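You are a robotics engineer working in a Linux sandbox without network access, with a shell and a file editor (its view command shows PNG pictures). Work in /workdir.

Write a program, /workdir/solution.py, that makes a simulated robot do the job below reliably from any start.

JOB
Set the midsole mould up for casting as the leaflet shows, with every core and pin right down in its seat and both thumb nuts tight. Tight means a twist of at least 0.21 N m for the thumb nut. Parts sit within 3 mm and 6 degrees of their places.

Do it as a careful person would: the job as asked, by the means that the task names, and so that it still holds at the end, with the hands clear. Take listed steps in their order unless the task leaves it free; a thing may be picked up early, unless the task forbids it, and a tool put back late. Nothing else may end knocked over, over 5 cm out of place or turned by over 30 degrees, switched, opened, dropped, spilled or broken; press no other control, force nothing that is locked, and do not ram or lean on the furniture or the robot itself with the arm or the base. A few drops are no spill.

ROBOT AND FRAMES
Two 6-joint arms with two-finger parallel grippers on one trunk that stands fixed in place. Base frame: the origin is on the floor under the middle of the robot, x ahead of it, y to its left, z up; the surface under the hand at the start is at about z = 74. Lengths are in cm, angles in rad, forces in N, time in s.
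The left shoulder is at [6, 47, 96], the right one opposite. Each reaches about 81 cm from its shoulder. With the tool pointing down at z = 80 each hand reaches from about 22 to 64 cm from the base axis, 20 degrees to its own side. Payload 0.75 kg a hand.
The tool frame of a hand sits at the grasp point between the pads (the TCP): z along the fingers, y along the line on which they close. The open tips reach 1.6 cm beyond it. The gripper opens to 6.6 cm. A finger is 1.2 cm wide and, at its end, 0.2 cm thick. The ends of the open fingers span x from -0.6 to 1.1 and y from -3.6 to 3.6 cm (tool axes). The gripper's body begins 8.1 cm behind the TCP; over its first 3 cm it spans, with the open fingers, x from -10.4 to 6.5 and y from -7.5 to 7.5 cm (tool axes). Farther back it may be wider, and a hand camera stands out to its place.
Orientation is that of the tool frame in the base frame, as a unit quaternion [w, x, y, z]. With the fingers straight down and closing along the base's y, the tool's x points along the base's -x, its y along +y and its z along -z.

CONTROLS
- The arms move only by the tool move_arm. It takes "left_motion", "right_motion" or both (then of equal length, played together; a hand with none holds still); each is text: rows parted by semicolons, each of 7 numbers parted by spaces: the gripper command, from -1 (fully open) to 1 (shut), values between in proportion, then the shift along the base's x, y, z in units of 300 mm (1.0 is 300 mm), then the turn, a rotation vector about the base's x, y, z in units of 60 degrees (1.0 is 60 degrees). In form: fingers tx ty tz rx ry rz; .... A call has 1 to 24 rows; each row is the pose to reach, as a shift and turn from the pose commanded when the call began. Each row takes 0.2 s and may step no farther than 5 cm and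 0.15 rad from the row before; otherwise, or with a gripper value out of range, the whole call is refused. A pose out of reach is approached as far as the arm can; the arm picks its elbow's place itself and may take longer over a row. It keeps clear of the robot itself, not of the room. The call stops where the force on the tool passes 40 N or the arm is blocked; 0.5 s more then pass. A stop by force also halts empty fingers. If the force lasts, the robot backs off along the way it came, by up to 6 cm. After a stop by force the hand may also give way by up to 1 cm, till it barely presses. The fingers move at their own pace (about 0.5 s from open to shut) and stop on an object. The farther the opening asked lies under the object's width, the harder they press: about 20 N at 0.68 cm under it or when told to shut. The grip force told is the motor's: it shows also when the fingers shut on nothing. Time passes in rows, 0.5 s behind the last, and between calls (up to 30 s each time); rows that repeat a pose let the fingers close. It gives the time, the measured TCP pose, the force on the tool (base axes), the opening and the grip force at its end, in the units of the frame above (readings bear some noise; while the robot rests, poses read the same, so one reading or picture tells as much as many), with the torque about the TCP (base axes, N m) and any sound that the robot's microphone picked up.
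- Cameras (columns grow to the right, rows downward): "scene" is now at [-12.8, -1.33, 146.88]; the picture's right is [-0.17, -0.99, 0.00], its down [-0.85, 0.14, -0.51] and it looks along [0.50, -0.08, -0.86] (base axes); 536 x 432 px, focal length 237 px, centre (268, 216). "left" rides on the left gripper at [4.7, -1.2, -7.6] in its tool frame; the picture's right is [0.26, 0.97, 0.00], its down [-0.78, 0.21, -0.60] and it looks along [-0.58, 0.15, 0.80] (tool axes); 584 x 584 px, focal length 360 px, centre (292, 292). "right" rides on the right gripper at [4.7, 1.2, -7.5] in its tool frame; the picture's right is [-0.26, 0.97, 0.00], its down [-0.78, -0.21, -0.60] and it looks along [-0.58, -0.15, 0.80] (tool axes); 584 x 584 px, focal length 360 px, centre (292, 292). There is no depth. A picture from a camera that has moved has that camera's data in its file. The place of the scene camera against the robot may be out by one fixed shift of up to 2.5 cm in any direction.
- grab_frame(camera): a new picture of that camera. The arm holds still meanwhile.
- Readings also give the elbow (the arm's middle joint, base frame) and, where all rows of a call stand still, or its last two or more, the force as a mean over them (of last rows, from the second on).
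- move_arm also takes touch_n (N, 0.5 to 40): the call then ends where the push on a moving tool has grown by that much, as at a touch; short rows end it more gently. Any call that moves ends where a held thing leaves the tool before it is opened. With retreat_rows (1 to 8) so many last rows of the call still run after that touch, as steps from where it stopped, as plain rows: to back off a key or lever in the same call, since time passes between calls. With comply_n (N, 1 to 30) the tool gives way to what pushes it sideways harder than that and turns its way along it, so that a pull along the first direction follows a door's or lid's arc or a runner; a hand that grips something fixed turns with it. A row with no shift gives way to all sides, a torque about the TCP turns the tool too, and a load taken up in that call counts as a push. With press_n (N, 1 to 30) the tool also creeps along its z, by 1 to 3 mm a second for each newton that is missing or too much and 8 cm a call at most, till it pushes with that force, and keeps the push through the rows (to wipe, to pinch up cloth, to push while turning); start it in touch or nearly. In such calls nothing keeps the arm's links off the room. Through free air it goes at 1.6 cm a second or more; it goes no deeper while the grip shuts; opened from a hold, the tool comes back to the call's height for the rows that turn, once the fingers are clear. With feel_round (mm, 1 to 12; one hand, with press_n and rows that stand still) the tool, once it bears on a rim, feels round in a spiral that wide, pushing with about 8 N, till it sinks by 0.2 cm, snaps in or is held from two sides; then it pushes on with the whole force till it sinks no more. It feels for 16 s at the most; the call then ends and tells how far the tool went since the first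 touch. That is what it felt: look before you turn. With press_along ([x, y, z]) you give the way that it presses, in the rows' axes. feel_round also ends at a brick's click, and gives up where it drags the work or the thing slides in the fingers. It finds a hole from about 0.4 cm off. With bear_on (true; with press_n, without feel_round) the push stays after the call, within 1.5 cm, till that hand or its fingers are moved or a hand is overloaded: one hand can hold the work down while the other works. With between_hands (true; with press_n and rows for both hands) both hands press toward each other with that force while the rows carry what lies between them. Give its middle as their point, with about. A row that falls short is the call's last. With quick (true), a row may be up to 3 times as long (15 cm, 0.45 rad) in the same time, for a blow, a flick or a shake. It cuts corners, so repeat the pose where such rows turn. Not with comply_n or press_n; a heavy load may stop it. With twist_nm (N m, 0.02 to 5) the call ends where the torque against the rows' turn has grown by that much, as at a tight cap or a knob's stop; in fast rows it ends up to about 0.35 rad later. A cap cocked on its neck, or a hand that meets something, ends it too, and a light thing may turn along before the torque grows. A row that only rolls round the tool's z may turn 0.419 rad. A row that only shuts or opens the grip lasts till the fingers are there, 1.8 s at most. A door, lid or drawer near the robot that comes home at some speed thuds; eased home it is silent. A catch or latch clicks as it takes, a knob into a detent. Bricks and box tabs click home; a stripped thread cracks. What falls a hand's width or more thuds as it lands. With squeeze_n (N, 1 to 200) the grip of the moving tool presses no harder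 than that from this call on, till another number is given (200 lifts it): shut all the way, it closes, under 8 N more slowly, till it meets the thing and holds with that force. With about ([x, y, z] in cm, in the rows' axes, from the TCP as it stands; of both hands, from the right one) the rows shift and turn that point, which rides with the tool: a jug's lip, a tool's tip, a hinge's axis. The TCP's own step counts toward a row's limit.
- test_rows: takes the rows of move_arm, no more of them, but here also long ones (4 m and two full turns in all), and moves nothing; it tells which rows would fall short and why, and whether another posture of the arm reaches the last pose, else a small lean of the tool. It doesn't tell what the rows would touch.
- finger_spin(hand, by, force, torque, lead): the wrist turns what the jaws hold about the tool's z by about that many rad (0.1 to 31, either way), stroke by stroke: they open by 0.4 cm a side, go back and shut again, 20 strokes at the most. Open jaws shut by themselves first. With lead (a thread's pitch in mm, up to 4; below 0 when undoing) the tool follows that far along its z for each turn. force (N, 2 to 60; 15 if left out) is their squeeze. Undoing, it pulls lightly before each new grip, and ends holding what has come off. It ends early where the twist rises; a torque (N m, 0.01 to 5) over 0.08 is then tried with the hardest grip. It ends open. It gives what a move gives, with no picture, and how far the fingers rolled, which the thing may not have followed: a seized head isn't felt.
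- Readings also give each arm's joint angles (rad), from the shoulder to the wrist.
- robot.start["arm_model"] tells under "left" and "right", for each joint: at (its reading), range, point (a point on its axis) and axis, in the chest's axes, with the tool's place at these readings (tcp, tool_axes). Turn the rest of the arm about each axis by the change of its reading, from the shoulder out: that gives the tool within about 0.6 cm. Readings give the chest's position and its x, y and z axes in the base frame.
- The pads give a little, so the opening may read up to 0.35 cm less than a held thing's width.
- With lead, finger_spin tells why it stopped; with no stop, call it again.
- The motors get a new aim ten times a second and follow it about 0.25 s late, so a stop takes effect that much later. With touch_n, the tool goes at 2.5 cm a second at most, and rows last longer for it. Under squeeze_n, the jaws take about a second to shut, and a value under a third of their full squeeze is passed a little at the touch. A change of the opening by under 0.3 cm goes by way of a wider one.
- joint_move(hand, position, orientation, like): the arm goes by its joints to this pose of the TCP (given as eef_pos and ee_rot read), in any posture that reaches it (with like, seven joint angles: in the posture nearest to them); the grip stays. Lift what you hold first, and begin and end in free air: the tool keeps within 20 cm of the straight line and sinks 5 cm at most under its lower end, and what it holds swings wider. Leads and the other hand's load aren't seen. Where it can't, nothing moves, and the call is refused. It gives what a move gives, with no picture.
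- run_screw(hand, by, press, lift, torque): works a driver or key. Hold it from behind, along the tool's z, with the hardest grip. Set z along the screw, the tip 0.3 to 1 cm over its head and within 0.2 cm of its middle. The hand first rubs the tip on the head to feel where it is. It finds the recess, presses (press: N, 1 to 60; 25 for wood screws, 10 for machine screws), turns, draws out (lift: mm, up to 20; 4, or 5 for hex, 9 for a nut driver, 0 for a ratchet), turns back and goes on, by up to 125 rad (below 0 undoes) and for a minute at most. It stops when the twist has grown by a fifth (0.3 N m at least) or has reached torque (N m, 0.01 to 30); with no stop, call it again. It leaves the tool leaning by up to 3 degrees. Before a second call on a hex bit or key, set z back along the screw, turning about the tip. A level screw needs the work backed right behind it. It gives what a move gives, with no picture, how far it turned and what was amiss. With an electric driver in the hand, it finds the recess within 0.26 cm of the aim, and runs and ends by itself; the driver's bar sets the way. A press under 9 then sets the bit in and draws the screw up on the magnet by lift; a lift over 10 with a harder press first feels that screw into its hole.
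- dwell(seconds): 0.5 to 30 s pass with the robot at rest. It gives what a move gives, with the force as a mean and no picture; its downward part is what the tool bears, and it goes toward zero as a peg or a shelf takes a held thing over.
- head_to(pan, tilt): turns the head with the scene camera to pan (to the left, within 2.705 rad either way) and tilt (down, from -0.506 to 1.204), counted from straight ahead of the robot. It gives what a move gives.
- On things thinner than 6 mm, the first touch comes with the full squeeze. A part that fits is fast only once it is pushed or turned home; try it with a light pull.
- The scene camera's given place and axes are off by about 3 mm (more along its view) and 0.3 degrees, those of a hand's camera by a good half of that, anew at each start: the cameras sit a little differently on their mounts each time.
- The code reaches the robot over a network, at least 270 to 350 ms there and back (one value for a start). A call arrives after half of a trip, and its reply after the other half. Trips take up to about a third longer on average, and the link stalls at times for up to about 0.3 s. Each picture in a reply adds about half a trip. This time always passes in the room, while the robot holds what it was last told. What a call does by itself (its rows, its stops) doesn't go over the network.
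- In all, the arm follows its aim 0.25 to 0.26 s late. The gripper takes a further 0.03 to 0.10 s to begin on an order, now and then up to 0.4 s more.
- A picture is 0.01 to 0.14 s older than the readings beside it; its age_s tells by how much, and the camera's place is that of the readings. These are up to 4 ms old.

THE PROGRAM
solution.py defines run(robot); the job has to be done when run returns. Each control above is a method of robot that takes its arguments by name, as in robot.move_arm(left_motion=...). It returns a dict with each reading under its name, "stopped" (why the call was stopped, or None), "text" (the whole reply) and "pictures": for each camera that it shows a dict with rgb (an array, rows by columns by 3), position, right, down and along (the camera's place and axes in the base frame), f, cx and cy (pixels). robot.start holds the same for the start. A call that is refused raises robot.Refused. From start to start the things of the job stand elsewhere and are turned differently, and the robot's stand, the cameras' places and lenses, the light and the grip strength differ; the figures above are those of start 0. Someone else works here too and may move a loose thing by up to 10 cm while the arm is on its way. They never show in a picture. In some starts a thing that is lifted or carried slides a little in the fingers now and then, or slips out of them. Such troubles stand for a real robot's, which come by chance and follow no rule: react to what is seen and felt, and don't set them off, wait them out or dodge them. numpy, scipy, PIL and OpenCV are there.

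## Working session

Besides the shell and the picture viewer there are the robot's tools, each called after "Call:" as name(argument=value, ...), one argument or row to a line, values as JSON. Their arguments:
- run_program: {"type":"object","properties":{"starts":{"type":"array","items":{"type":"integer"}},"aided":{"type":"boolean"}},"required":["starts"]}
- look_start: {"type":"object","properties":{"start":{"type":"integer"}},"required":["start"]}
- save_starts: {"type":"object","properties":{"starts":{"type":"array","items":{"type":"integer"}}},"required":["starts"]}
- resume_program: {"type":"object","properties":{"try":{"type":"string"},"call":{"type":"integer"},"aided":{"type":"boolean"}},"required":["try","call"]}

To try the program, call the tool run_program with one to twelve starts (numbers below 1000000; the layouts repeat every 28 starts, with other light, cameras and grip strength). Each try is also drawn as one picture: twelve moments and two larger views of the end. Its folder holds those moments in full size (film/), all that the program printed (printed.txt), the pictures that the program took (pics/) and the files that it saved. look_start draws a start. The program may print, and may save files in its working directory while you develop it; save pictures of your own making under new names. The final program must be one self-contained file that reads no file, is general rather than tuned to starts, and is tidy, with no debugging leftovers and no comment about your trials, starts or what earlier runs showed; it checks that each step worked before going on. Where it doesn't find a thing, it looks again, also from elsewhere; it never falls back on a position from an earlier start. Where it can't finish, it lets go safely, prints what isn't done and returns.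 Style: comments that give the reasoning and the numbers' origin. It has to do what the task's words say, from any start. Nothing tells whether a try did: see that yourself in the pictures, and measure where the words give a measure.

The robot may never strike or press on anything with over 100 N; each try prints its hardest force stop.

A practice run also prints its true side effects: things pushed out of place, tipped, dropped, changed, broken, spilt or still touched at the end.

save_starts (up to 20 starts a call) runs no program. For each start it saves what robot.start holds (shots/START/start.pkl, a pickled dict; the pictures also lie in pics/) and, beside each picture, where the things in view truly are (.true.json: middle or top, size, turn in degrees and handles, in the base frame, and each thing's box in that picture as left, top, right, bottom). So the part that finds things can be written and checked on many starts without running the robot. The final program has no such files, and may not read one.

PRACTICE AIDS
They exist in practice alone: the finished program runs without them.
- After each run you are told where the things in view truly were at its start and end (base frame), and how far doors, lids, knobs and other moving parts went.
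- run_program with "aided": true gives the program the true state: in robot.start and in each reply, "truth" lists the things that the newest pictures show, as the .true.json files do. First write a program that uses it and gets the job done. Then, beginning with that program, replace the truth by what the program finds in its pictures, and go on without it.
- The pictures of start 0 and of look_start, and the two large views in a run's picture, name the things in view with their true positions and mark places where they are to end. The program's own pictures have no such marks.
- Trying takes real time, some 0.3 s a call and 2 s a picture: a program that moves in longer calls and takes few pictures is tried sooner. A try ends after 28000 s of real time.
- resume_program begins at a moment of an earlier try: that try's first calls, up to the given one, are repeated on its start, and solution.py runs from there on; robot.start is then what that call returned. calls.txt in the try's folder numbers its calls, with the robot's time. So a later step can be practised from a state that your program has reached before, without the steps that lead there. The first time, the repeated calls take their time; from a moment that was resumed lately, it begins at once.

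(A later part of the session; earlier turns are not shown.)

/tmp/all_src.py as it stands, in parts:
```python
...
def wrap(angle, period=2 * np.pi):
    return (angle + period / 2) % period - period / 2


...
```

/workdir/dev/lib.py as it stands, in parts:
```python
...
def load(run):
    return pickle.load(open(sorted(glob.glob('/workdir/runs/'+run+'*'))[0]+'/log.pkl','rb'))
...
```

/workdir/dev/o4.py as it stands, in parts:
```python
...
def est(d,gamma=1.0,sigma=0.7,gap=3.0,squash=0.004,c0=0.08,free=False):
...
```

```bash
cd /workdir; cat dev/o4.py dev/z1.py dev/o2.py dev/o3.py dev/dbg.py dev/build.py dev/lib.py dev/ed.py dev/v1.py dev/p1.py dev/spy.py
```

```text
exec(open('/workdir/dev/lib.py').read())
D=pickle.load(open('/tmp/ovals2.pkl','rb')); K={'ball core':BALL,'heel core':HEEL}
def est(d,gamma=1.0,sigma=0.7,gap=3.0,squash=0.004,c0=0.08,free=False):
    v,k=d['v'],K[d['kind']]; top=d['top'].copy(); yaw=yaw_of(d['T']); a,b=k.length/2-.11,k.width/2-.11; eye=v.camera[:3,3]
    img=cv2.GaussianBlur((v.rgb.astype(np.float32)/255)**gamma,(0,0),sigma)
    t=np.arange(120)*np.pi/60; x=np.zeros(5)
    for reach in (2.0,1.5,1.2):
        T=upright(top,yaw); S=1+x[3]
        rim=apply(T,np.c_[S*a*np.cos(t),S*b*np.sin(t),0*t]); out=unit(np.c_[b*np.cos(t),a*np.sin(t),0*t])@T[:3,:3].T
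        px=v.project(rim); tang=unit(np.roll(px,-1,0)-np.roll(px,1,0)); nrm=np.c_[tang[:,1],-tang[:,0]]
        move=lambda dP:((v.project(rim+dP)-px)*nrm).sum(1)
        nrm*=np.sign(move(0.01*out))[:,None]
        cham=move(0.11*out-0.23*UP)
        offs=np.arange(-3.5,3.51,0.25)
        prof=sum(cv2.remap(img,(px[:,None]+offs[:,None]*nrm[:,None]+s*tang[:,None]).astype(np.float32),None,cv2.INTER_CUBIC) for s in (-1,0,1))/3
        step=prof[:,20:25].mean(1)-prof[:,4:9].mean(1)
        slope=(prof[:,2:]-prof[:,:-2])@np.eye(3); g=(slope*unit(step)[:,None]).sum(-1); o=offs[1:-1]
        best=np.clip((g*(np.abs(o)<=reach)).argmax(1),1,len(o)-2); r=np.arange(len(t))
        g0,g1,g2=(g[r,best+j] for j in (-1,0,1)); ispk=(g1>=g0)&(g1>=g2)
        off=o[best]+0.25*np.clip(0.5*(g0-g2)/np.minimum(g0-2*g1+g2,-1e-9),-.5,.5)
        con=np.linalg.norm(step,axis=1)/(prof.mean((1,2))+0.1**gamma)/gamma
        w=ispk*con**2/(con**2+c0**2*9)*np.where((cham>gap)|(cham<0),1,0.03)
        az=np.arctan2(*(top-eye)[1::-1]); along=heading(az)
        J=np.c_[move(np.array([.01,0,0])),move(np.array([0,.01,0])),move(0.01*np.cross(UP,rim-top)),move(0.01*(rim-top)),move(0.01*((rim-top)@along)[:,None]*along)]/0.01
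        P=np.diag(1/np.array([0.3,0.3,1.0,0.02,squash])**2); dx=np.zeros(5)
        for _ in range(6):
            e=off-J@dx; W=w/(1+(e/0.35)**2)/0.5**2
            H=J.T@(J*W[:,None])+P; dx=np.linalg.solve(H,J.T@(W*off)-P@np.r_[0,0,0,x[3],0])
        top[:2]+=dx[:2]; yaw+=dx[2]; x[3]+=dx[3]
    return np.degrees(wrap(yaw-d['yaw'],np.pi)),np.degrees(np.sqrt(np.linalg.inv(H)[2,2])),dx[4],x[3]
if __name__=='__main__':
  for kw in [dict(),dict(gamma=2.2),dict(gamma=1.5),dict(gap=2),dict(gap=4),dict(squash=0.001),dict(squash=0.015),dict(c0=0.2),dict(sigma=1.0)]:
    R=np.array([est(d,**kw) for d in D]); s=''
    for kind in K:
      for tag in ('bench','seat'):
        for sl in (0.1,0.5,0.8):
            m=np.array([d['kind']==kind and d['tag']==tag and abs(d['slant']-sl)<0.15 for d in D])
            if m.any(): w=1/R[m,1]**2; s+=' %s%s%.1f: %.1f/%.1f'%(kind[0],tag[0],sl,np.sqrt(np.mean(R[m,0]**2)),np.sqrt((w*R[m,0]**2).sum()/w.sum()))
    print(kw,s)
def _aim(self, point, distance, slant, azimuth):
    arm, bench = self.arm, self.bench
    solids, dots, choices = bench.solids(), hand_dots(arm, arm.FULL_WIDTH), []
    sight = np.sin(slant) * heading(azimuth) - np.cos(slant) * UP
    for tilt in np.arange(-0.7, 0.9, 0.1):
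        for turn in np.arange(-0.5, 0.51, 0.125):
            axes = tool_axes(tilt, azimuth + turn)
            ray = (axes @ arm.mount[:3, :3]).T @ sight
            if ray[2] < 0.88: continue
            for further in (1.0, 1.1, 1.25):
                choices.append((pose(point - further * distance * sight - axes @ arm.mount[:3, 3], axes), 5 * (1 - ray[2]) + 5 * (further - 1)))
    poses, costs = (np.array(c) for c in zip(*choices))
    costs += 0.3 * arm.strain(arm.joints_for(poses))
    for k in np.argsort(costs)[:np.isfinite(costs).sum()]:
        eye = apply(poses[k], arm.mount[:3, 3])
        ring_ = point + 1.8 * np.array([heading(a) for a in np.arange(0, 6.2, 0.5)])
        if clearance(poses[k], dots, solids) > 1.0 and apply(poses[k], dots[0])[:, 2].min() > BENCH + 2.6 and not any(s.at(poses[k]).hides(ring_, eye).any() for s in finger_solids(6.6)):
            return poses[k]
def _views(self, part, tag, slants, turns):
    arm = self.arm; arm.opening = arm.FULL_WIDTH
    top = apply(part.T, (0, 0, 2.2)); b = arm.bearing(top)
    az = sorted(b + wrap(yaw_of(part.T) + t - b) for t in turns)
    for a in [a for a in az if abs(a - b) < 1.75]:
        for slant in slants:
            T = _aim(self, top, 10.5, slant, a)
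            if T is None: continue
            try: self.go(T)
            except Setback as e: _tr('nogo', e); continue
            view = self.sight(); r = _S['robot']
            r.log[view.n]['oval'] = dict(tag=tag, kind=part.kind.name, camera=view.camera, T=self.seen @ part.T, mould=self.bench.mould, truth=r.things(part.kind.name))
def _work(self):
    self.survey()
    for kind, seat in ((BALL, self.steps[1][0]), (HEEL, self.steps[2][0])):
        part = self.find(kind)[0]; self.study(part)
        _views(self, part, 'bench', (0.1, 0.5, 0.8) if kind is BALL else (0.5, 0.8), np.arange(8) * np.pi / 4 if kind is BALL else np.arange(4) * np.pi / 2)
        for _ in range(3):
            try: self.fill(seat)
            except Setback: self.recover()
            if seat.done: break
        if seat.done: _views(self, seat.part, 'seat', (0.5, 0.8), np.arange(8) * np.pi / 4 if kind is BALL else np.arange(4) * np.pi / 2)
Job.work = _work
exec(open('/workdir/dev/lib.py').read())
D=[]
for f in sorted(glob.glob('/workdir/runs/026_*')):
    L=pickle.load(open(f+'/log.pkl','rb'))
    for n,e in enumerate(L):
        if 'oval' in e:
            o=e['oval']; k,p=next(iter(e['out']['pictures'].items()))
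            D.append(dict(o,run=f.split('start')[1],n=n,pic=p,jpg=e['jpg'][k],hand=e.get('depth'),yaw=np.radians(o['truth'][0]['yaw'])+yaw_of(o['mould'])+np.pi/2))
pickle.dump(D,open('/tmp/ovals.pkl','wb')); print(len(D))
ims=[]
for d in [d for d in D if d['kind']=='ball core' and d['run'] in ('10','13')]:
    v=View(dict(d['pic'],rgb=cv2.imdecode(d['jpg'],1))); v.camera=d['camera']
    top=apply(d['T'],(0,0,2.2)); ray=top-v.camera[:3,3]
    z=zoom(v,top,2.0,240,0.6); cv2.putText(z,'%s d%.0f s%.2f az%.0f'%(d['run'],np.linalg.norm(ray),np.arccos(-unit(ray)[2]),np.degrees(wrap(np.arctan2(ray[1],ray[0])-d['yaw'],np.pi))),(2,12),0,0.45,(0,255,255)); ims.append(z)
sheet(ims,8)
exec(open('/workdir/dev/lib.py').read())
D=pickle.load(open('/tmp/ovals.pkl','rb')); K={'ball core':BALL,'heel core':HEEL}
for d in D:
    v=View(dict(d['pic'],rgb=cv2.imdecode(d['jpg'],1))); v.camera=d['camera']; d['v']=v; k=K[d['kind']]
    T=d['T']; f=v.fit(k.edges,T,resting(T,T[:3,3],0.2,0.05,0.002,0.2)); d['T']=f.T; d['old']=np.degrees(wrap(yaw_of(f.T)-d['yaw'],np.pi))
    top=apply(d['T'],(0,0,2.2)); ray=top-v.camera[:3,3]; d['top']=top; d['slant']=np.arccos(-unit(ray)[2]); d['az']=np.arctan2(ray[1],ray[0])
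    th=d['az']+np.pi+np.arange(360)*np.pi/180; a,b=k.length/2-.11,k.width/2-.11
    R=a*b/np.hypot(b*np.cos(th-d['yaw']),a*np.sin(th-d['yaw'])); r=R+np.arange(-0.3,0.301,0.01)[:,None]
    P=top+r[...,None]*np.stack([np.cos(th),np.sin(th),0*th],-1)
    d['polar']=cv2.remap(v.rgb,v.project(P).astype(np.float32),None,cv2.INTER_CUBIC)
    v.blurs={}; v.rgb=v.rgb.astype(np.uint8); del v.cells; del d['jpg']
pickle.dump(D,open('/tmp/ovals2.pkl','wb'))
ims=[]
for d in [d for d in D if d['kind']=='ball core' and d['run'] in ('10','13')]:
    im=np.uint8(255*(np.clip(d['polar'][::-1,:,::-1],0,255)/255)**0.6); im=cv2.resize(im,(480,122)); cv2.putText(im,'%s s%.1f %.0f'%(d['run'],d['slant'],d['old']),(2,118),0,0.45,(0,255,255)); ims.append(im)
sheet(ims,4)
# ---- development only: tracing
import time as _time
_T = []; _S = {}
def _tr(*a):
    r = _S['robot']; _T.append('%4d %5.0f ' % (r.n, r.log[-1]['out'].get('t', 0)) + ' '.join(str(x) for x in a))
    if _S.get('echo'): print(_T[-1])
def _true(kind, p):
    ts = _S['robot'].things(kind.name)
    if not ts: return ''
    t = min(ts, key=lambda t: np.linalg.norm(np.array(t['centre']) - p)); return 'TRUE %s y%d t%d' % (t['centre'], t['yaw'], t['tilt'])
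def _wrap(cls, name, after=None, before=None):
    old = getattr(cls, name)
    def new(self, *a, **k):
        ctx = before(self, *a, **k) if before else None
        try: out = old(self, *a, **k)
        except Setback as e:
            if not hasattr(e, 'told'): e.told = 1; _tr('SETBACK in', name, ':', str(e)[:150])
            raise
        if after: after(self, out, ctx, *a, **k)
        return out
    setattr(cls, name, new)
def _mm(v): return np.round(np.array(v) * 10, 1)
def _desc(arm, T): return 'tilt%.2f az%.2f st%.1f' % (-np.arcsin(T[2, 0]), np.arctan2(-T[0, 1], T[1, 1]), arm.strain(arm.joints_for(T)))
def _keep(view, what, T):
    _S['robot'].log[view.n].setdefault('fits', []).append((what, inv(view.camera) @ T)); _S['robot'].log[view.n]['depth'] = view.hand.astype(np.float16)
_fit = View.fit
def _fit2(self, shape, *a, **k):
    f = _fit(self, shape, *a, **k); f.shape = shape; self.fits = getattr(self, 'fits', []) + [f]; return f
View.fit = _fit2
def _best(view, shape, since=0):
    fs = [f for f in getattr(view, 'fits', [])[since:] if f.shape == shape]
    f = max(fs, key=lambda f: f.count) if fs else None
    return '%.2f/%d' % (f.share, f.count) if f else '-'
def _looked(s, v, c): v.n = _S['robot'].n
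_wrap(Arm, 'look', _looked)
_wrap(Arm, 'learn', lambda s, o, c, view, fit, real, *a: (_tr('   learn', s.side[0], 'rack' if a else 'mould', '%.2f/%d' % (fit.share, fit.count), 'innov', _mm(c), 'rest', _mm((fit.T - real)[:3, 3])),
      _keep(view, 'rack' if a else 'mould' if fit.shape is mould_edges else 'cover plate', fit.T)), lambda s, view, fit, real, *a: (fit.T - real)[:3, 3])
_wrap(Arm, 'measure_mount', lambda s, o, c, v: _tr('   mount', s.mounted, _mm((s.mount - s.given_mount)[:3, 3])))
_wrap(Arm, 'settle', lambda s, o, c, point, goal, *a: _tr('   settle', _mm(c[1] - goal), '->', _mm(apply(s.tool, point) - goal), _S['robot'].n - c[0], 'F', s.force), lambda s, point, *a: (_S['robot'].n, apply(s.tool, point)))
_wrap(Arm, 'shift', lambda s, o, c, point, *goals, **k: k.get('bear') and _tr('   push' if len(goals) < 4 else '   circle', _mm(apply(s.tool, point) - goals[-1]), 'goal z %.2f' % goals[-1][2], 'F', s.force, 'w', s.width, _true(s.load.kind, apply(s.tool, point)) if s.load else ''))
_wrap(Arm, 'grip', lambda s, o, c, w: w == 0 and _tr('   shut', s.width, s.reading[s.side + '_gripper_force']))
_wrap(Arm, 'send')
_wrap(Arm, 'follow', lambda s, o, c, *a, **k: k.get('bear') and _tr('   turn', 'w', s.width, 'T', s.torque, 'F', s.force, (s.reading['stopped'] or '')[:20], _true(NUT, apply(s.tool, TIP))))
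_wrap(Bench, 'measure', lambda s, o, c, view, part, *a: (_tr('   measure', part.kind.name, o, _best(view, part.kind.edges), 'moved', _mm((part.T - c)[:3, 3]), 'at', part.T[:3, 3].round(1), 'yaw %.1f+-%.1f' % (np.degrees(yaw_of(part.T)), np.degrees(part.yaw_doubt)), _true(part.kind, part.middle)), _keep(view, part.kind.name, part.T)), lambda s, view, part, *a: part.T)
def _noticed(s, o, c, view):
    for p in c:
        if p not in s.parts: _tr('   gone', p.kind.name, p.T[:3, 3].round(1))
    for p in s.parts:
        if p not in c:
            _tr('   new', p.kind.name, p.T[:3, 3].round(1), 'yaw %.0f lean %.0f' % (np.degrees(yaw_of(p.T)), np.degrees(lean_of(p.T))), '' if p.vague else _true(p.kind, p.middle))
            if not p.vague: _keep(view, p.kind.name, p.T)
_wrap(Bench, 'notice', _noticed, lambda s, view: list(s.parts))
_wrap(Bench, 'lay_out', lambda s, o, c, v: _tr('layout', o, *[(T[:3, 3].round(1), round(np.degrees(yaw_of(T)), 1)) for T in (s.mould, s.rack, s.leaflet) if T is not None]))
_wrap(Hands, 'see_load', lambda s, o, c, view: (_tr('   load', _best(view, s.arm.load.kind.edges), 'SLID' if s.arm.gripped is not c else '', 'vs grip', _mm((s.arm.held - c)[:3, 3]), 'lean %.1f yaw %.1f' % (np.degrees(lean_of(s.arm.load.T)), np.degrees(yaw_of(s.arm.load.T))), _true(s.arm.load.kind, s.arm.load.middle)), _keep(view, s.arm.load.kind.name, s.arm.load.T)), lambda s, v: s.arm.gripped)
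_wrap(Hands, 'take', None, lambda s, m: _tr('TAKE', m.part.kind.name, m.arm.side, 'cost %.1f' % m.cost, _desc(m.arm, m.part.T @ m.take_turn @ m.grip), '|', _desc(m.arm, m.goal @ m.grip), 'tip', apply(m.grip, TIP).round(1), '' if m.final else 'RELAY %s' % m.goal[:2, 3].round()))
_wrap(Hands, 'insert', lambda s, o, c, g, d: _tr(' inserted'), lambda s, g, d: _tr(' insert at', (inv(s.bench.mould) @ g)[:3, 3].round(1)))
_wrap(Hands, 'view_of', None, lambda s, p, *a: _tr(' view of', np.round(p, 1), a))
_wrap(Job, 'height_in', lambda s, o, c, view, seat: (_tr('   height', seat.kind.name, None if o is None else round(o * 10, 1), _best(view, seat.kind.edges, c), 'yaw %.1f' % np.degrees(yaw_of(inv(s.bench.mould) @ seat.part.T)), _true(seat.kind, seat.part.middle)), _keep(view, seat.kind.name, s.seen @ seat.part.T)), lambda s, view, seat: len(getattr(view, 'fits', [])))
for _n in ('lay', 'overview', 'calibrate', 'recover', 'tighten', 'wrench', 'sweep', 'confirm', 'find', 'study', 'survey'):
    _wrap(Job, _n, None, (lambda n: lambda s, *a: _tr(' ' + n) if n not in ('find', 'study', 'confirm', 'sweep') else None)(_n))
_run = run
def _job(robot):
    _S['robot'] = robot; t = _time.process_time()
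    try: _run(robot)
    finally:
        open('trace.txt', 'w').write('\n'.join(_T) + '\n'); print('calls', robot.n, 'cpu %.0f' % (_time.process_time() - t), 'setbacks', sum('SETBACK' in l for l in _T))
run = spied(_job, REPLAY if 'REPLAY' in globals() else None)
_wrap(Hands, 'sink', lambda s, o, c, t, d: _tr('  sink', s.arm.load.kind.name, o, _S['robot'].n - c), lambda s, t, d: (_tr('  mouth at %.2f floor %.2f' % (t[2] + d, t[2]), 'give', s.arm.give(s.arm.held[:3, 3]).round(2), 'reach %.0f' % s.arm.outreach(s.arm.q)), _S['robot'].n)[1])
"""build.py [dbg [RUN N]]: concatenates src/*.py (+ dev extras) into solution.py"""
import glob,sys
src=''.join(open(f).read() for f in sorted(glob.glob('/workdir/src/*.py')))
if sys.argv[1:]:
    src+='\n\n'+open('/workdir/dev/spy.py').read()
    if sys.argv[2:]: src+='\nREPLAY=(%r,%s)\n'%(sys.argv[2],sys.argv[3])
    for f in sys.argv[1].split(','): src+='\n'+open('/workdir/dev/'+f+'.py').read()
open('/workdir/solution.py','w').write(src)
compile(src,'solution.py','exec'); print(len(src.splitlines()),'lines')
import glob,pickle,json,sys
_src=''.join(open(f).read() for f in sorted(glob.glob('/workdir/src/*.py')))
import os; open('/tmp/all_src%d.py'%os.getpid(),'w').write(_src); os.replace('/tmp/all_src%d.py'%os.getpid(),'/tmp/all_src.py')
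exec(compile(_src,'/tmp/all_src.py','exec'))
np.set_printoptions(precision=3,suppress=True,linewidth=200)
def overlay(v,items,crop=None,sc=2,gamma=0.7):
    """items: (shape,T) ; returns upright BGR"""
    im=cv2.resize(np.uint8(255*(np.clip(v.rgb[...,::-1],0,255)/255)**gamma),None,fx=sc,fy=sc,interpolation=cv2.INTER_CUBIC); allp=[]
    for shape,T in items:
        M=inv(v.camera)@T; t=shape(inv(M)[:3,3]); px,n,d=v.lay(M,t); ok=(d>2)&v.inside(px)&v.in_sight(px,d)
        if ok.sum()==0: continue
        off,w=v.seek(t[ok],px[ok],n[ok],d[ok],2.5,0.9); allp.append(px[ok])
        for u,o,ww in zip(px[ok],off,w): cv2.circle(im,tuple(((u+0.5)*sc*4-2).astype(int)),4,(0,255,0) if abs(o)<1.3 and ww>0.3 else (255,0,255),-1,shift=2)
    if crop and allp:
        c=(np.vstack(allp).min(0)+np.vstack(allp).max(0))/2*sc; im=cv2.getRectSubPix(im,(crop,crop),tuple(map(float,c)))
    return im[::-1,::-1].copy()
def sheet(ims,cols,out='/workdir/view/a.png'):
    ims=list(ims)
    while len(ims)%cols: ims.append(0*ims[0])
    cv2.imwrite(out,np.vstack([np.hstack(ims[i:i+cols]) for i in range(0,len(ims),cols)]))
def load(run):
    return pickle.load(open(sorted(glob.glob('/workdir/runs/'+run+'*'))[0]+'/log.pkl','rb'))
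def view_of(e,camera=None):
    k,p=next(iter(e['out']['pictures'].items())); v=View(dict(p,rgb=cv2.imdecode(e['jpg'][k],1)))
    if camera is not None: v.camera=camera
    return v
def zoom(v,p,half=2.4,size=300,gamma=0.7,marks=()):
    c=v.project(np.array(p,float)); r=half*v.f/apply(inv(v.camera),p)[2]; s=size/(2*r)
    A=np.array([[-s,0,size/2+s*c[0]],[0,-s,size/2+s*c[1]]])
    im=cv2.warpAffine(np.uint8(255*(np.clip(v.rgb[...,::-1],0,255)/255)**gamma),A,(size,size),flags=cv2.INTER_CUBIC)
    for P,col in marks:
        for u in v.project(P): cv2.circle(im,tuple(((A@np.r_[u,1])*4).astype(int)),4,col,-1,shift=2)
    return im
def scatter(x,y,title='',size=280,c=None):
    im=np.full((size,size,3),255,np.uint8); x=np.array(x); y=np.array(y); lx,hx,ly,hy=x.min(),x.max()+1e-9,y.min(),y.max()+1e-9
    P=lambda a,b:(int(10+(a-lx)/(hx-lx)*(size-20)),int(size-15-(b-ly)/(hy-ly)*(size-45)))
    cv2.line(im,P(0,ly),P(0,hy),(200,200,200)); cv2.line(im,P(lx,0),P(hx,0),(200,200,200))
    for i,(a,b) in enumerate(zip(x,y)):
        s=i/len(x) if c is None else c[i]; cv2.circle(im,P(a,b),2,(int(255*(1-s)),0,int(255*s)),-1)
    cv2.putText(im,title,(2,12),0,0.42,(0,0,0)); cv2.putText(im,'x %.1f..%.1f y %.2f..%.2f'%(lx,hx,ly,hy),(2,size-3),0,0.4,(0,90,0)); return im
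import glob
def sub(prefix,old,new):
    f=glob.glob('/workdir/src/'+prefix+'*.py')[0]; s=open(f).read()
    assert s.count(old)==1,(prefix,s.count(old),old[:80])
    open(f,'w').write(s.replace(old,new))
def block(prefix,first,nxt,new):
    """replace from the line starting with `first` up to (not including) `nxt`"""
    f=glob.glob('/workdir/src/'+prefix+'*.py')[0]; s=open(f).read()
    assert s.count(first)==1,(prefix,s.count(first),first)
    a=s.index(first); b=len(s) if nxt is None else s.index(nxt,a+1)
    open(f,'w').write(s[:a]+new+s[b:])
"""v1.py RUN n n n..: zooms with the kept fits"""
exec(open('/workdir/dev/lib.py').read())
L=load(sys.argv[1]); K={k.name:k for k in COLOURED+[GUIDE,PLATE]}; ims=[]
for n in map(int,sys.argv[2:]):
    e=L[n]; v=view_of(e,np.eye(4)); 
    if 'depth' in e: v.hand=v.depth=e['depth'].astype(np.float32)
    fits=e.get('fits',[]); sh=lambda w: mould_edges if w=='mould' else rack_edges if w=='rack' else K[w].edges
    im=overlay(v,[(sh(w),T) for w,T in fits],sc=1); im=cv2.resize(im,(400,400),interpolation=cv2.INTER_AREA)
    small=[(w,T) for w,T in fits if w in K and w!='cover plate']
    z=overlay(v,[(sh(w),T) for w,T in small[-1:]],crop=400,sc=2) if small else 0*im
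    if z.shape[0]!=400: z=0*im
    cv2.putText(im,str(n),(3,14),0,0.5,(0,255,255)); ims.append(np.vstack([im,z]))
sheet(ims,min(len(ims),5))
exec(open('/workdir/dev/lib.py').read())
import time
class R: pass
KINDS={k.name:k for k in COLOURED+[GUIDE,PLATE]}
def mock(n):
    r=R(); r.start=pickle.load(open(f'/workdir/shots/{n}/start.pkl','rb')); job=Job(r); B=job.bench
    things={}
    for f in glob.glob(f'/workdir/shots/{n}/pics/*.true.json'):
        for t in json.load(open(f))['things']: things[(t['name'],tuple(t['centre']))]=t
    things=list(things.values()); gp=np.array([t['centre'] for t in things if t['name']=='guide pin'])
    B.mould=upright([gp[:,0].max()-2.7,gp[:,1].min()+36.6,77.8],-np.pi/2); B.rack=B.mould@pose((29,.5,-1.4)); B.leaflet=upright((B.mould[0,3]+17.5,-9,74),-np.pi/2)
    for t in things:
        if t['name']=='leaflet': B.leaflet=upright((*t['centre'][:2],74),np.radians(t['yaw']))@pose((0,-6.75,0))
    G=View.GRID; B.top=(G[...,0]>B.mould[0,3]-22)&(G[...,0]<B.mould[0,3]+40)&(G[...,1]>-68)&(G[...,1]<42)
    B.parts=[Part(k,B.rack@pose(p),racked=True) for k,p in RACK_PLACES]
    for t in things:
        if t['name'] in KINDS and 'pin' not in t['name']: B.parts.append(Part(KINDS[t['name']],upright((*t['centre'][:2],74),np.radians(t['yaw']))))
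    for a in job.arms: a.calibrated=True
    return job
def desc(arm,T):
    q=arm.joints_for(T); return 'tilt%5.2f az%5.2f st%4.1f'%(-np.arcsin(T[2,0]),np.arctan2(-T[0,1],T[1,1]),arm.strain(q))
if __name__=='__main__':
  for n in map(int,sys.argv[1:]):
    job=mock(n); B=job.bench; print('start',n,B.mould[:3,3])
    for seats in job.steps:
        for seat in sorted(seats,key=lambda s:-apart(B.mould@s.offset,pose(job.arms[0].chain.shoulder))):
            for k in range(3):
                parts=job.at_hand(seat.kind)
                if not parts: print('  none',seat.kind.name); break
                t=time.time(); m=plan_move(B,job.arms,parts,B.mould@seat.offset,seat.depth+1.4)
                if m is None: print('  FAIL',seat.kind.name,seat.offset[:2,3],'%.1fs'%(time.time()-t)); break
                print('  %-11s'%seat.kind.name,'%5.1f%5.1f'%tuple(seat.offset[:2,3]),m.arm.side[0],'cost %.1f'%m.cost,'|',desc(m.arm,m.part.T@m.take_turn@m.grip),'|',desc(m.arm,m.goal@m.grip),'tip',apply(m.grip,TIP).round(1),'' if m.final else 'RELAY %s'%m.goal[:2,3],'%.1fs'%(time.time()-t))
                m.part.T=m.goal; m.part.racked=False
                if m.final:
                    m.part.loose=False
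                    if seat.kind is NUT: m.part.T=raised(m.goal,-THREAD)
                    break
# ---- development only
import pickle as _pk, glob as _gl, copy as _cp, traceback as _tb
np.set_printoptions(precision=3, suppress=True, linewidth=200)
def _strip(o):
    o = dict(o); o['pictures'] = {k: {a: b for a, b in p.items() if a != 'rgb'} for k, p in o.get('pictures', {}).items()}
    return o
class _Refused(Exception): pass
class EndOfLog(BaseException): pass
class Spy:
    """Logs every call. With replay=(run prefix, n), the first n calls are answered from that run's log."""
    def __init__(s, robot, replay=None):
        s.robot, s.log, s.n, s.old, s.upto = robot, [], 0, [], 0
        s.Refused = robot.Refused if robot else _Refused
        if replay:
            folder = sorted(_gl.glob('/workdir/runs/' + replay[0] + '*'))[0]
            s.old = _pk.load(open(folder + '/log.pkl', 'rb')); s.upto = len(s.old) - 1 if replay[1] is None else replay[1]
            s.folder = folder
            s.start = s.load(0); s.log.append(s.old[0])
        else:
            s.start = robot.start; s.keep('start', {}, s.start)
    def load(s, n):
        e = s.old[n]; o = _cp.deepcopy(e['out'])
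        for k, p in o['pictures'].items(): p['rgb'] = cv2.imdecode(e['jpg'][k], 1)
        return o
    def keep(s, name, kw, out):
        s.log.append(dict(name=name, kw=kw, out=_strip(out), jpg={k: cv2.imencode('.webp', p['rgb'], [cv2.IMWRITE_WEBP_QUALITY, 101])[1] if 0 else cv2.imencode('.png', p['rgb'], [cv2.IMWRITE_PNG_COMPRESSION, 1])[1] for k, p in out.get('pictures', {}).items()}))
    def __getattr__(s, name):
        def call(**kw):
            if s.n < s.upto:
                s.n += 1
                assert s.old[s.n]['name'] == name, (s.n, s.old[s.n]['name'], name)
                s.log.append(s.old[s.n]); return s.load(s.n)
            if s.robot is None: raise EndOfLog()
            out = getattr(s.robot, name)(**kw); s.n += 1; s.keep(name, kw, out)
            return out
        return call
    def things(s, name):
        for e in s.log[::-1]:
            T = e['out'].get('truth'); T = T['things'] if isinstance(T, dict) else T
            got = [t for t in T or [] if t['name'] == name]
            if got: return got
        return []
    def dump(s): _pk.dump(s.log, open('log.pkl', 'wb'))
def spied(job, replay=None):
    def run(robot):
        spy = Spy(robot, replay)
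        try: job(spy)
        except Exception: _tb.print_exc(file=__import__('sys').stdout)
        finally: spy.dump()
    return run
```

```bash
cd /workdir; cat > dev/o5.py <<'E'
exec(open('/workdir/dev/o4.py').read().split("if __name__")[0])
D8=[d for d in D if abs(d['slant']-0.8)<0.15]
for kw in [dict(gamma=2.2),dict(gamma=2.2,gap=4),dict(gamma=2.2,gap=2.5),dict(gamma=2.2,c0=0.2),dict(gamma=2.2,c0=0.03),dict(gamma=2.2,squash=0.001),dict(gamma=2.2,squash=0.01),dict(gamma=2.8),dict(gamma=2.2,sigma=0.5)]:
    R=np.array([est(d,**kw) for d in D8]); s=''
    for kind in K:
      for tag in ('bench','seat'):
        errs=[];
        for run in sorted({d['run'] for d in D8}):
            m=np.array([d['kind']==kind and d['tag']==tag and d['run']==run for d in D8])
            if m.any(): w=1/R[m,1]**2; errs.append((w*R[m,0]).sum()/w.sum())
        m=np.array([d['kind']==kind and d['tag']==tag for d in D8])
        s+=' | %s%s single %.1f multi rms %.1f max %.1f'%(kind[0],tag[0],np.sqrt(np.mean(R[m,0]**2)),np.sqrt(np.mean(np.square(errs))),np.abs(errs).max())
    print(kw,s)
R=np.array([est(d,gamma=2.2) for d in D8])
for tag in ('bench','seat'):
  for run in sorted({d['run'] for d in D8}):
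    print(tag,run,' '.join('%4d:%5.1f(%.1f)'%(np.degrees(wrap(d['az']-d['yaw'],np.pi)),r[0],r[1]) for d,r in zip(D8,R) if d['kind']=='ball core' and d['tag']==tag and d['run']==run))
E
python3 dev/o5.py
```

```text
{'gamma': 2.2}  | bb single 1.9 multi rms 1.2 max 2.9 | bs single 2.0 multi rms 0.4 max 0.8 | hb single 1.1 multi rms 0.7 max 1.2 | hs single 1.4 multi rms 1.0 max 1.9
{'gamma': 2.2, 'gap': 4}  | bb single 2.0 multi rms 1.3 max 3.1 | bs single 1.9 multi rms 0.4 max 0.9 | hb single 1.1 multi rms 0.7 max 1.3 | hs single 1.5 multi rms 1.0 max 1.8
{'gamma': 2.2, 'gap': 2.5}  | bb single 2.1 multi rms 1.4 max 3.2 | bs single 2.0 multi rms 0.4 max 0.8 | hb single 1.0 multi rms 0.6 max 1.2 | hs single 1.4 multi rms 1.0 max 1.8
{'gamma': 2.2, 'c0': 0.2}  | bb single 1.8 multi rms 1.1 max 2.3 | bs single 2.0 multi rms 0.4 max 0.9 | hb single 1.2 multi rms 0.7 max 1.5 | hs single 1.4 multi rms 0.8 max 1.6
{'gamma': 2.2, 'c0': 0.03}  | bb single 1.8 multi rms 1.2 max 2.7 | bs single 1.9 multi rms 0.4 max 0.8 | hb single 1.2 multi rms 0.7 max 1.3 | hs single 1.5 multi rms 1.0 max 1.7
{'gamma': 2.2, 'squash': 0.001}  | bb single 2.0 multi rms 1.0 max 2.3 | bs single 1.9 multi rms 0.5 max 0.9 | hb single 1.2 multi rms 0.7 max 1.4 | hs single 1.5 multi rms 1.0 max 1.9
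{'gamma': 2.2, 'squash': 0.01}  | bb single 2.3 multi rms 1.4 max 3.2 | bs single 2.5 multi rms 0.6 max 1.2 | hb single 1.0 multi rms 0.6 max 1.2 | hs single 1.4 multi rms 0.9 max 1.6
{'gamma': 2.8}  | bb single 1.9 multi rms 1.4 max 3.1 | bs single 1.5 multi rms 0.4 max 0.6 | hb single 1.0 multi rms 0.6 max 1.1 | hs single 1.6 multi rms 1.2 max 3.0
{'gamma': 2.2, 'sigma': 0.5}  | bb single 1.7 multi rms 1.2 max 2.8 | bs single 1.6 multi rms 0.4 max 0.7 | hb single 1.6 multi rms 0.9 max 2.0 | hs single 1.7 multi rms 1.2 max 2.2
bench 1   47:  0.7(2.3)  -89: -1.1(1.5)  -44: -0.7(2.1)    1: -1.2(1.5)
bench 10   39: -1.1(2.5)   84:  7.1(1.5)  -51: -0.0(2.0)   -6:  0.3(1.6)
bench 13  -28:  2.7(2.1)   17: -0.8(2.0)   62:  0.8(1.9)  -73: -1.4(1.6)
bench 14  -49:  2.2(2.4)   -3: -0.8(1.8)   41: -0.3(2.2)   88: -0.3(1.5)
bench 15   49: -1.3(2.1)  -83:  7.8(1.5)  -40:  1.3(2.1)    6:  1.2(1.3)
bench 2   37: -1.9(2.1)   82: -1.3(1.5)  -52:  3.3(2.4)   -7: -1.0(1.4)   38:  1.3(2.0)
bench 25   50: -1.3(2.1)  -83: -0.2(1.6)  -40:  0.3(2.1)    5:  0.8(1.4)   51:  0.6(2.1)
bench 4    3: -1.3(1.7)   48: -1.2(2.2)  -87: -0.9(1.5)  -42: -1.7(2.1)
bench 6  -45: -0.0(2.2)   -1:  1.0(1.4)   43:  0.5(2.1)   88:  0.1(1.4)
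bench 7   46:  0.2(2.2)  -89:  0.0(1.5)  -43: -1.2(2.5)    1: -0.9(1.6)   46: -1.3(2.1)
bench 9   44: -0.2(2.2)   88: -1.8(1.4)  -44:  0.8(2.1)    1:  0.0(1.4)
seat 1   46: -2.0(2.3)  -89: -1.4(1.6)  -43:  1.4(2.5)    0: -0.3(1.5)   45: -1.3(2.2)
seat 10   36: -4.2(2.3)   80: -5.2(1.8)  -54:  0.6(2.2)  -10:  2.0(1.6)   34:  3.5(2.0)
seat 13   58: -3.6(2.0)  -79: -0.2(1.8)  -32:  1.1(2.5)   11:  1.5(1.7)   57: -1.3(2.1)
seat 14   43: -3.1(2.2)   87: -1.0(1.6)  -47:  1.6(2.3)   -1:  0.4(1.5)
seat 15   49: -3.0(2.3)  -86: -0.9(1.6)  -41:  2.5(2.4)    3:  1.7(1.5)   48: -1.8(2.2)
seat 2   40: -3.9(2.3)   83: -1.3(1.7)  -50:  3.1(2.3)   -4:  0.6(1.5)   38: -0.3(2.4)
seat 25   48: -2.2(2.2)  -86: -0.8(1.6)  -40:  2.7(2.4)    4:  2.1(1.5)   48: -1.3(2.1)
seat 4   48: -2.8(2.2)  -89:  0.3(1.6)  -43:  2.4(2.3)    1:  1.3(1.5)   46:  0.9(2.2)
seat 6   44: -0.8(2.2)   89: -0.4(1.6)  -45:  2.4(2.3)    0:  0.3(1.4)   43: -0.1(2.2)
seat 7   45: -1.0(2.2)  -89:  0.9(1.6)  -45:  0.9(2.3)    0:  0.9(1.4)   45: -0.5(2.2)
seat 9   45: -2.1(2.3)  -89: -0.7(1.6)  -45:  1.7(2.4)    0:  0.3(1.5)   44: -0.8(2.2)
```

```bash
cd /workdir; ls runs/025_start0; grep -n "wrench" runs/025_start*/trace.txt | head -20; awk '/ tighten/{c++} c==1' runs/025_start1/trace.txt | grep -v learn | head -75 | cut -c1-150
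```

```text
calls.txt
film
film.png
log.pkl
pics
printed.txt
solution.py
trace.txt
runs/025_start0/trace.txt:307: 371   844  wrench
runs/025_start0/trace.txt:324: 391   876  wrench
runs/025_start0/trace.txt:341: 411   907  wrench
runs/025_start0/trace.txt:438: 578  1320  wrench
runs/025_start1/trace.txt:380: 421   990  wrench
runs/025_start1/trace.txt:471: 575  1382  wrench
runs/025_start1/trace.txt:492: 601  1432  wrench
runs/025_start2/trace.txt:345: 410   971  wrench
runs/025_start2/trace.txt:444: 579  1393  wrench
runs/025_start2/trace.txt:465: 604  1440  wrench
runs/025_start2/trace.txt:486: 629  1487  wrench
 275   617  tighten
 277     0    height thumb nut 8.2 0.96/96 yaw -3.8 TRUE [48.5, 4.6, 80.1] y159 t0
 278   625    settle [ 0.8  4.  14.7] -> [ 0.9 -0.4  0.7] 1 F [-6.   7.4  0.2]
 279   627    shut 2.73 21.2
 280   633    turn w 2.73 T [ 0.03 -0.44  0.08] F [-8.1  8.7  3.5]  TRUE [48.5, 4.6, 80.0] y67 t0
 283   640    settle [-0.2  1.6 -8.8] -> [ 0.2  0.3 -0.4] 1 F [-5.4  5.2 -0.3]
 284   642    shut 2.71 20.4
 285   647    turn w 2.71 T [-0.05 -0.4   0.02] F [-9.4  8.6  3.2]  TRUE [48.5, 4.6, 80.0] y-23 t0
 288   654    settle [ 0.5  2.5 -9.4] -> [-0.2  0.4 -1.8] 1 F [-5.1  5.9 -0.5]
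 289   656    shut 2.71 20.6
 290   662    turn w 2.73 T [ 0.1  -0.4   0.09] F [-9.5  9.7  2.1]  TRUE [48.5, 4.6, 80.0] y-113 t0
 294   670    settle [ -1.    2.9 -11.7] -> [-0.1  0.3  1. ] 2 F [-4.9  5.9  0.5]
 295   672    shut 2.71 21.5
 296   677    turn w 2.71 T [-0.02 -0.24  0.09] F [-9.8 10.6  6.7]  TRUE [48.5, 4.6, 79.9] y157 t0
 299     0    height thumb nut 5.8 0.96/98 yaw -3.3 TRUE [48.5, 4.6, 79.9] y157 t0
 300   685    settle [ -1.9   1.4 -10.1] -> [ 0.4 -0.6 -1.7] 1 F [-5.8  5.6 -0.3]
 301   687    shut 2.71 21.4
 302   692    turn w 2.71 T [ 0.1  -0.28  0.04] F [-6.3  5.1  3.1]  TRUE [48.5, 4.6, 79.9] y67 t0
 306   701    settle [ 1.4  1.1 -3.6] -> [ 0.8 -0.8  1. ] 2 F [-3.4  4.8  0.7]
 307   702    shut 2.73 20.5
 308   708    turn w 2.71 T [-0.04 -0.47  0.08] F [-8.4  7.3  2.7]  TRUE [48.5, 4.6, 79.9] y-24 t0
 312   716    settle [ 1.   1.2 -8.9] -> [ 0.2 -0.2 -0.3] 2 F [-3.7  5.2 -1.5]
 313   718    shut 2.73 20.8
 314   724    turn w 2.71 T [ 0.01 -0.43  0.07] F [-6.4  5.5  0.2]  TRUE [48.5, 4.6, 79.8] y-114 t0
 317   731    settle [ 0.6  2.5 -6. ] -> [-0.1  0.3 -2. ] 1 F [-6.6  6.7  1. ]
 318   732    shut 2.73 21.0
 319   738    turn w 2.73 T [ 0.05 -0.5   0.07] F [-8.3  7.4 -1.1]  TRUE [48.5, 4.6, 79.8] y156 t0
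 322     0    height thumb nut 4.5 0.92/93 yaw -1.5 TRUE [48.5, 4.6, 79.8] y156 t0
 324   747    settle [ 0.5  2.9 -9.2] -> [-0.4 -0.4 -0.2] 2 F [-4.5  5.9  0.1]
 325   748    shut 2.71 21.1
 326   754    turn w 2.71 T [-0.1 -0.4  0.1] F [-6.5  6.6  1. ]  TRUE [48.5, 4.6, 79.8] y66 t0
 331   764    settle [-1.2  0.5 -7.7] -> [-0.3  1.2 -0.1] 3 F [ 5.6 -7.1 -1.7]
 332   765    shut 2.73 20.9
 333   771    turn w 2.71 T [-0.05 -0.49  0.06] F [-7.7  6.1  1.5]  TRUE [48.5, 4.6, 79.8] y-24 t0
 336   778    settle [ 1.2  2.3 -6.5] -> [ 0.6 -0.2 -0.3] 1 F [-5.8  6.3  0.2]
 337   780    shut 2.73 21.1
 338   786    turn w 2.71 T [-0.06 -0.52  0.05] F [-6.8  6.9  0.8]  TRUE [48.5, 4.6, 79.7] y-113 t0
 341   793    settle [ 0.2  1.7 -8.7] -> [-0.1  1.1 -1.9] 1 F [-3.9  5.6 -0.3]
 342   794    shut 2.73 21.1
 343   800    turn w 2.71 T [-0.02 -0.48  0.1 ] F [-9.4  7.6  0.2]  TRUE [48.5, 4.6, 79.7] y156 t0
 346     0    height thumb nut 3.5 0.93/97 yaw -4.4 TRUE [48.5, 4.6, 79.7] y156 t0
 348   809    settle [ 0.8  2.8 -7.9] -> [-0.6  0.3 -1.8] 2 F [-4.2  4.2 -0.9]
 349   811    shut 2.73 21.4
 350   816    turn w 2.73 T [ 0.03 -0.55  0.09] F [-9.4  8.3 -0.3]  TRUE [48.5, 4.6, 79.7] y66 t0
 353   823    settle [ 1.2  2.6 -8.9] -> [-1.1 -0.1 -1.9] 1 F [-4.3  5.  -0.6]
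 354   825    shut 2.73 20.9
 355   830    turn w 2.73 T [ 0.02 -0.48  0.09] F [-8.   7.3 -0.9]  TRUE [48.5, 4.6, 79.6] y-24 t0
 359   839    settle [ 0.   2.  -8.9] -> [ 0.3 -0.4 -0.7] 2 F [-4.4  5.3  1. ]
 360   840    shut 2.73 21.0
 361   846    turn w 2.71 T [-0.01 -0.48  0.05] F [-8.6  7.8  2.3]  TRUE [48.5, 4.6, 79.6] y-114 t0
 366   856    settle [-2.2 -0.8 -8.8] -> [ 0.3  0.4 -0.9] 3 F [-5.2  6.8 -0.1]
 367   858    shut 2.71 20.7
 368   863    turn w 2.71 T [ 0.   -0.39  0.1 ] F [-8.1  7.3  4.4]  TRUE [48.5, 4.6, 79.6] y156 t0
 371     0    height thumb nut 1.1 0.96/99 yaw -4.4 TRUE [48.5, 4.6, 79.6] y156 t0
 373   872    settle [-0.8  2.8 -5.7] -> [-0.4  0.5 -1.3] 2 F [-4.5  5.7 -0.4]
 374   874    shut 2.73 20.7
 375   880    turn w 2.71 T [-0.16 -0.42  0.09] F [-9.   7.1 -0.1]  TRUE [48.5, 4.6, 79.5] y66 t0
 378   887    settle [-0.5  0.1 -7.2] -> [ 0.1  0.6 -1.5] 1 F [-4.   4.1 -0.6]
 379   888    shut 2.73 20.7
 380   894    turn w 2.73 T [ 0.04 -0.42  0.03] F [-8.7  7.3  1.6]  TRUE [48.5, 4.6, 79.5] y-24 t0
 384   902    settle [-0.   0.1 -6.7] -> [ 1.1  0.  -0.1] 2 F [-5.6  6.5  1. ]
 385   904    shut 2.73 21.1
 386   909    turn w 2.73 T [-0.03 -0.49  0.11] F [-8.1  5.1  0.2]  TRUE [48.5, 4.6, 79.5] y-114 t0
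 390   918    settle [-0.8  0.1 -6.8] -> [ 1.  -0.2 -0.9] 2 F [-6.7  7.   1.5]
 391   920    shut 2.73 21.4
 392   925    turn w 2.71 T [-0.08 -0.41  0.07] F [-6.7  5.8  3.4]  TRUE [48.5, 4.6, 79.4] y156 t0
 395     0    height thumb nut 1.4 0.90/91 yaw -6.7 TRUE [48.5, 4.6, 79.4] y156 t0
 396   932    settle [ 2.6  4.5 -5.8] -> [ 0.5 -0.4 -0.5] 1 F [-6.4  7.3  0.2]
 397   934    shut 2.73 20.6
 398   940    turn w 2.71 T [-0.04 -0.43  0.1 ] F [-8.   7.   2.4]  TRUE [48.5, 4.6, 79.4] y66 t0
 401   947    settle [-0.5  0.1 -6.5] -> [ 0.6  0.1 -0.7] 1 F [-5.4  6.5  0.4]
 402   949    shut 2.73 20.5
 403   954    turn w 2.71 T [ 0.02 -0.44  0.09] F [-8.8  6.   2.2]  TRUE [48.5, 4.6, 79.4] y-24 t0
 408   964    settle [-0.8  0.5 -6.4] -> [ 1.1  0.3 -0.1] 3 F [-6.1  7.  -0.5]
 409   965    shut 2.73 21.2
```

```bash
cd /workdir; python3 - <<'E'
import json,glob
for n in (8,20,21,27):
    th={}
    for f in glob.glob(f'shots/{n}/pics/*.true.json'):
        for t in json.load(open(f))['things']: th[(t['name'],tuple(t['centre']))]=t
    print(n)
    for t in th.values():
        if 'core pin' in t['name']: print('  ',{k:v for k,v in t.items() if k not in ('box',)})
E
grep -h " load " runs/025_start*/trace.txt | awk '{print $4, $5, $(NF-6),$(NF-5)}' | sort | awk '{split($1,a,"/"); k=$3" "$4; print a[1], $2}' | sort | uniq -c | head -60; ls runs | tr '\n' ' '
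```

```text
8
   {'name': 'core pin', 'centre': [54.2, -27.4, 75.9], 'size': [1.3, 1.3, 3.4], 'yaw': 57.0, 'tilt': 5, 'foot_top_z': [74.1, 77.7]}
   {'name': 'core pin', 'centre': [61.2, -28.4, 76.0], 'size': [1.3, 1.3, 3.4], 'yaw': -90.0, 'tilt': 0, 'foot_top_z': [74.2, 77.7]}
   {'name': 'core pin', 'centre': [56.8, -32.2, 76.0], 'size': [1.3, 1.3, 3.4], 'yaw': -90.0, 'tilt': 0, 'foot_top_z': [74.2, 77.7]}
   {'name': 'core pin', 'centre': [61.2, -32.2, 76.0], 'size': [1.3, 1.3, 3.4], 'yaw': -90.0, 'tilt': 0, 'foot_top_z': [74.2, 77.7]}
   {'name': 'core pin', 'centre': [56.8, -36.0, 76.0], 'size': [1.3, 1.3, 3.4], 'yaw': -90.0, 'tilt': 0, 'foot_top_z': [74.2, 77.7]}
   {'name': 'core pin', 'centre': [61.2, -36.0, 76.0], 'size': [1.3, 1.3, 3.4], 'yaw': -90.0, 'tilt': 0, 'foot_top_z': [74.2, 77.7]}
20
   {'name': 'core pin', 'centre': [46.2, -28.4, 76.0], 'size': [1.3, 1.3, 3.4], 'yaw': -90.0, 'tilt': 0, 'foot_top_z': [74.2, 77.7]}
   {'name': 'core pin', 'centre': [41.8, -32.2, 76.0], 'size': [1.3, 1.3, 3.4], 'yaw': -90.0, 'tilt': 0, 'foot_top_z': [74.2, 77.7]}
   {'name': 'core pin', 'centre': [41.8, -36.0, 76.0], 'size': [1.3, 1.3, 3.4], 'yaw': -90.0, 'tilt': 0, 'foot_top_z': [74.2, 77.7]}
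21
   {'name': 'core pin', 'centre': [42.3, -22.6, 75.0], 'size': [1.3, 1.3, 3.4], 'yaw': 30.0, 'tilt': 104, 'foot_top_z': [74.0, 76.1]}
   {'name': 'core pin', 'centre': [51.2, -28.4, 76.0], 'size': [1.3, 1.3, 3.4], 'yaw': -90.0, 'tilt': 0, 'foot_top_z': [74.2, 77.7]}
   {'name': 'core pin', 'centre': [46.8, -32.2, 76.0], 'size': [1.3, 1.3, 3.4], 'yaw': -90.0, 'tilt': 0, 'foot_top_z': [74.2, 77.7]}
   {'name': 'core pin', 'centre': [51.2, -32.2, 76.0], 'size': [1.3, 1.3, 3.4], 'yaw': -90.0, 'tilt': 0, 'foot_top_z': [74.2, 77.7]}
   {'name': 'core pin', 'centre': [46.8, -36.0, 76.0], 'size': [1.3, 1.3, 3.4], 'yaw': -90.0, 'tilt': 0, 'foot_top_z': [74.2, 77.7]}
   {'name': 'core pin', 'centre': [51.2, -36.0, 76.0], 'size': [1.3, 1.3, 3.4], 'yaw': -90.0, 'tilt': 0, 'foot_top_z': [74.2, 77.7]}
27
   {'name': 'core pin', 'centre': [45.7, -25.0, 74.6], 'size': [1.3, 1.3, 3.4], 'yaw': 125.0, 'tilt': 90, 'foot_top_z': [73.9, 75.4]}
   {'name': 'core pin', 'centre': [46.8, -32.2, 76.0], 'size': [1.3, 1.3, 3.4], 'yaw': -90.0, 'tilt': 0, 'foot_top_z': [74.2, 77.7]}
   {'name': 'core pin', 'centre': [51.2, -32.2, 76.0], 'size': [1.3, 1.3, 3.4], 'yaw': -90.0, 'tilt': 0, 'foot_top_z': [74.2, 77.7]}
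   {'name': 'core pin', 'centre': [46.8, -36.0, 76.0], 'size': [1.3, 1.3, 3.4], 'yaw': -90.0, 'tilt': 0, 'foot_top_z': [74.2, 77.7]}
   {'name': 'core pin', 'centre': [51.2, -36.0, 76.0], 'size': [1.3, 1.3, 3.4], 'yaw': -90.0, 'tilt': 0, 'foot_top_z': [74.2, 77.7]}
      1 0.59 SLID
      1 0.61 vs
      1 0.62 SLID
      1 0.65 vs
      1 0.67 SLID
      1 0.69 vs
      1 0.72 vs
      1 0.74 vs
      1 0.75 SLID
      1 0.75 vs
      1 0.76 SLID
      1 0.77 SLID
      3 0.77 vs
      2 0.78 vs
      4 0.79 vs
      1 0.80 SLID
      2 0.80 vs
      1 0.81 vs
      2 0.82 vs
      1 0.83 SLID
      3 0.83 vs
      1 0.84 SLID
      5 0.84 vs
      1 0.85 SLID
      3 0.85 vs
     13 0.86 vs
      1 0.87 SLID
      4 0.87 vs
      5 0.88 vs
      1 0.89 SLID
      7 0.89 vs
      1 0.90 SLID
      7 0.90 vs
      6 0.91 vs
      1 0.92 SLID
     10 0.92 vs
      3 0.93 SLID
     10 0.93 vs
      2 0.94 SLID
      9 0.94 vs
      2 0.95 SLID
      4 0.95 vs
      8 0.96 vs
      1 0.97 SLID
      9 0.97 vs
      4 0.98 vs
      5 0.99 vs
     12 1.00 vs
002_start1 004_start0 005_start0 006_start0 006_start1 007_start0 007_start11 007_start4 008_start11 009_start0 009_start11 010_start0 011_start0 012_start0 013_start0 014_start0 015_start0 016_start20 017_start20 018_start20 019_start20 020_start20 021_start0 021_start20 022_start0 023_start10 023_start12 023_start38 023_start40 023_start66 023_start94 024_start0 025_start0 025_start1 025_start11 025_start2 025_start3 025_start5 026_start1 026_start10 026_start13 026_start14 026_start15 026_start19 026_start2 026_start25 026_start4 026_start6 026_start7 026_start9 
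```

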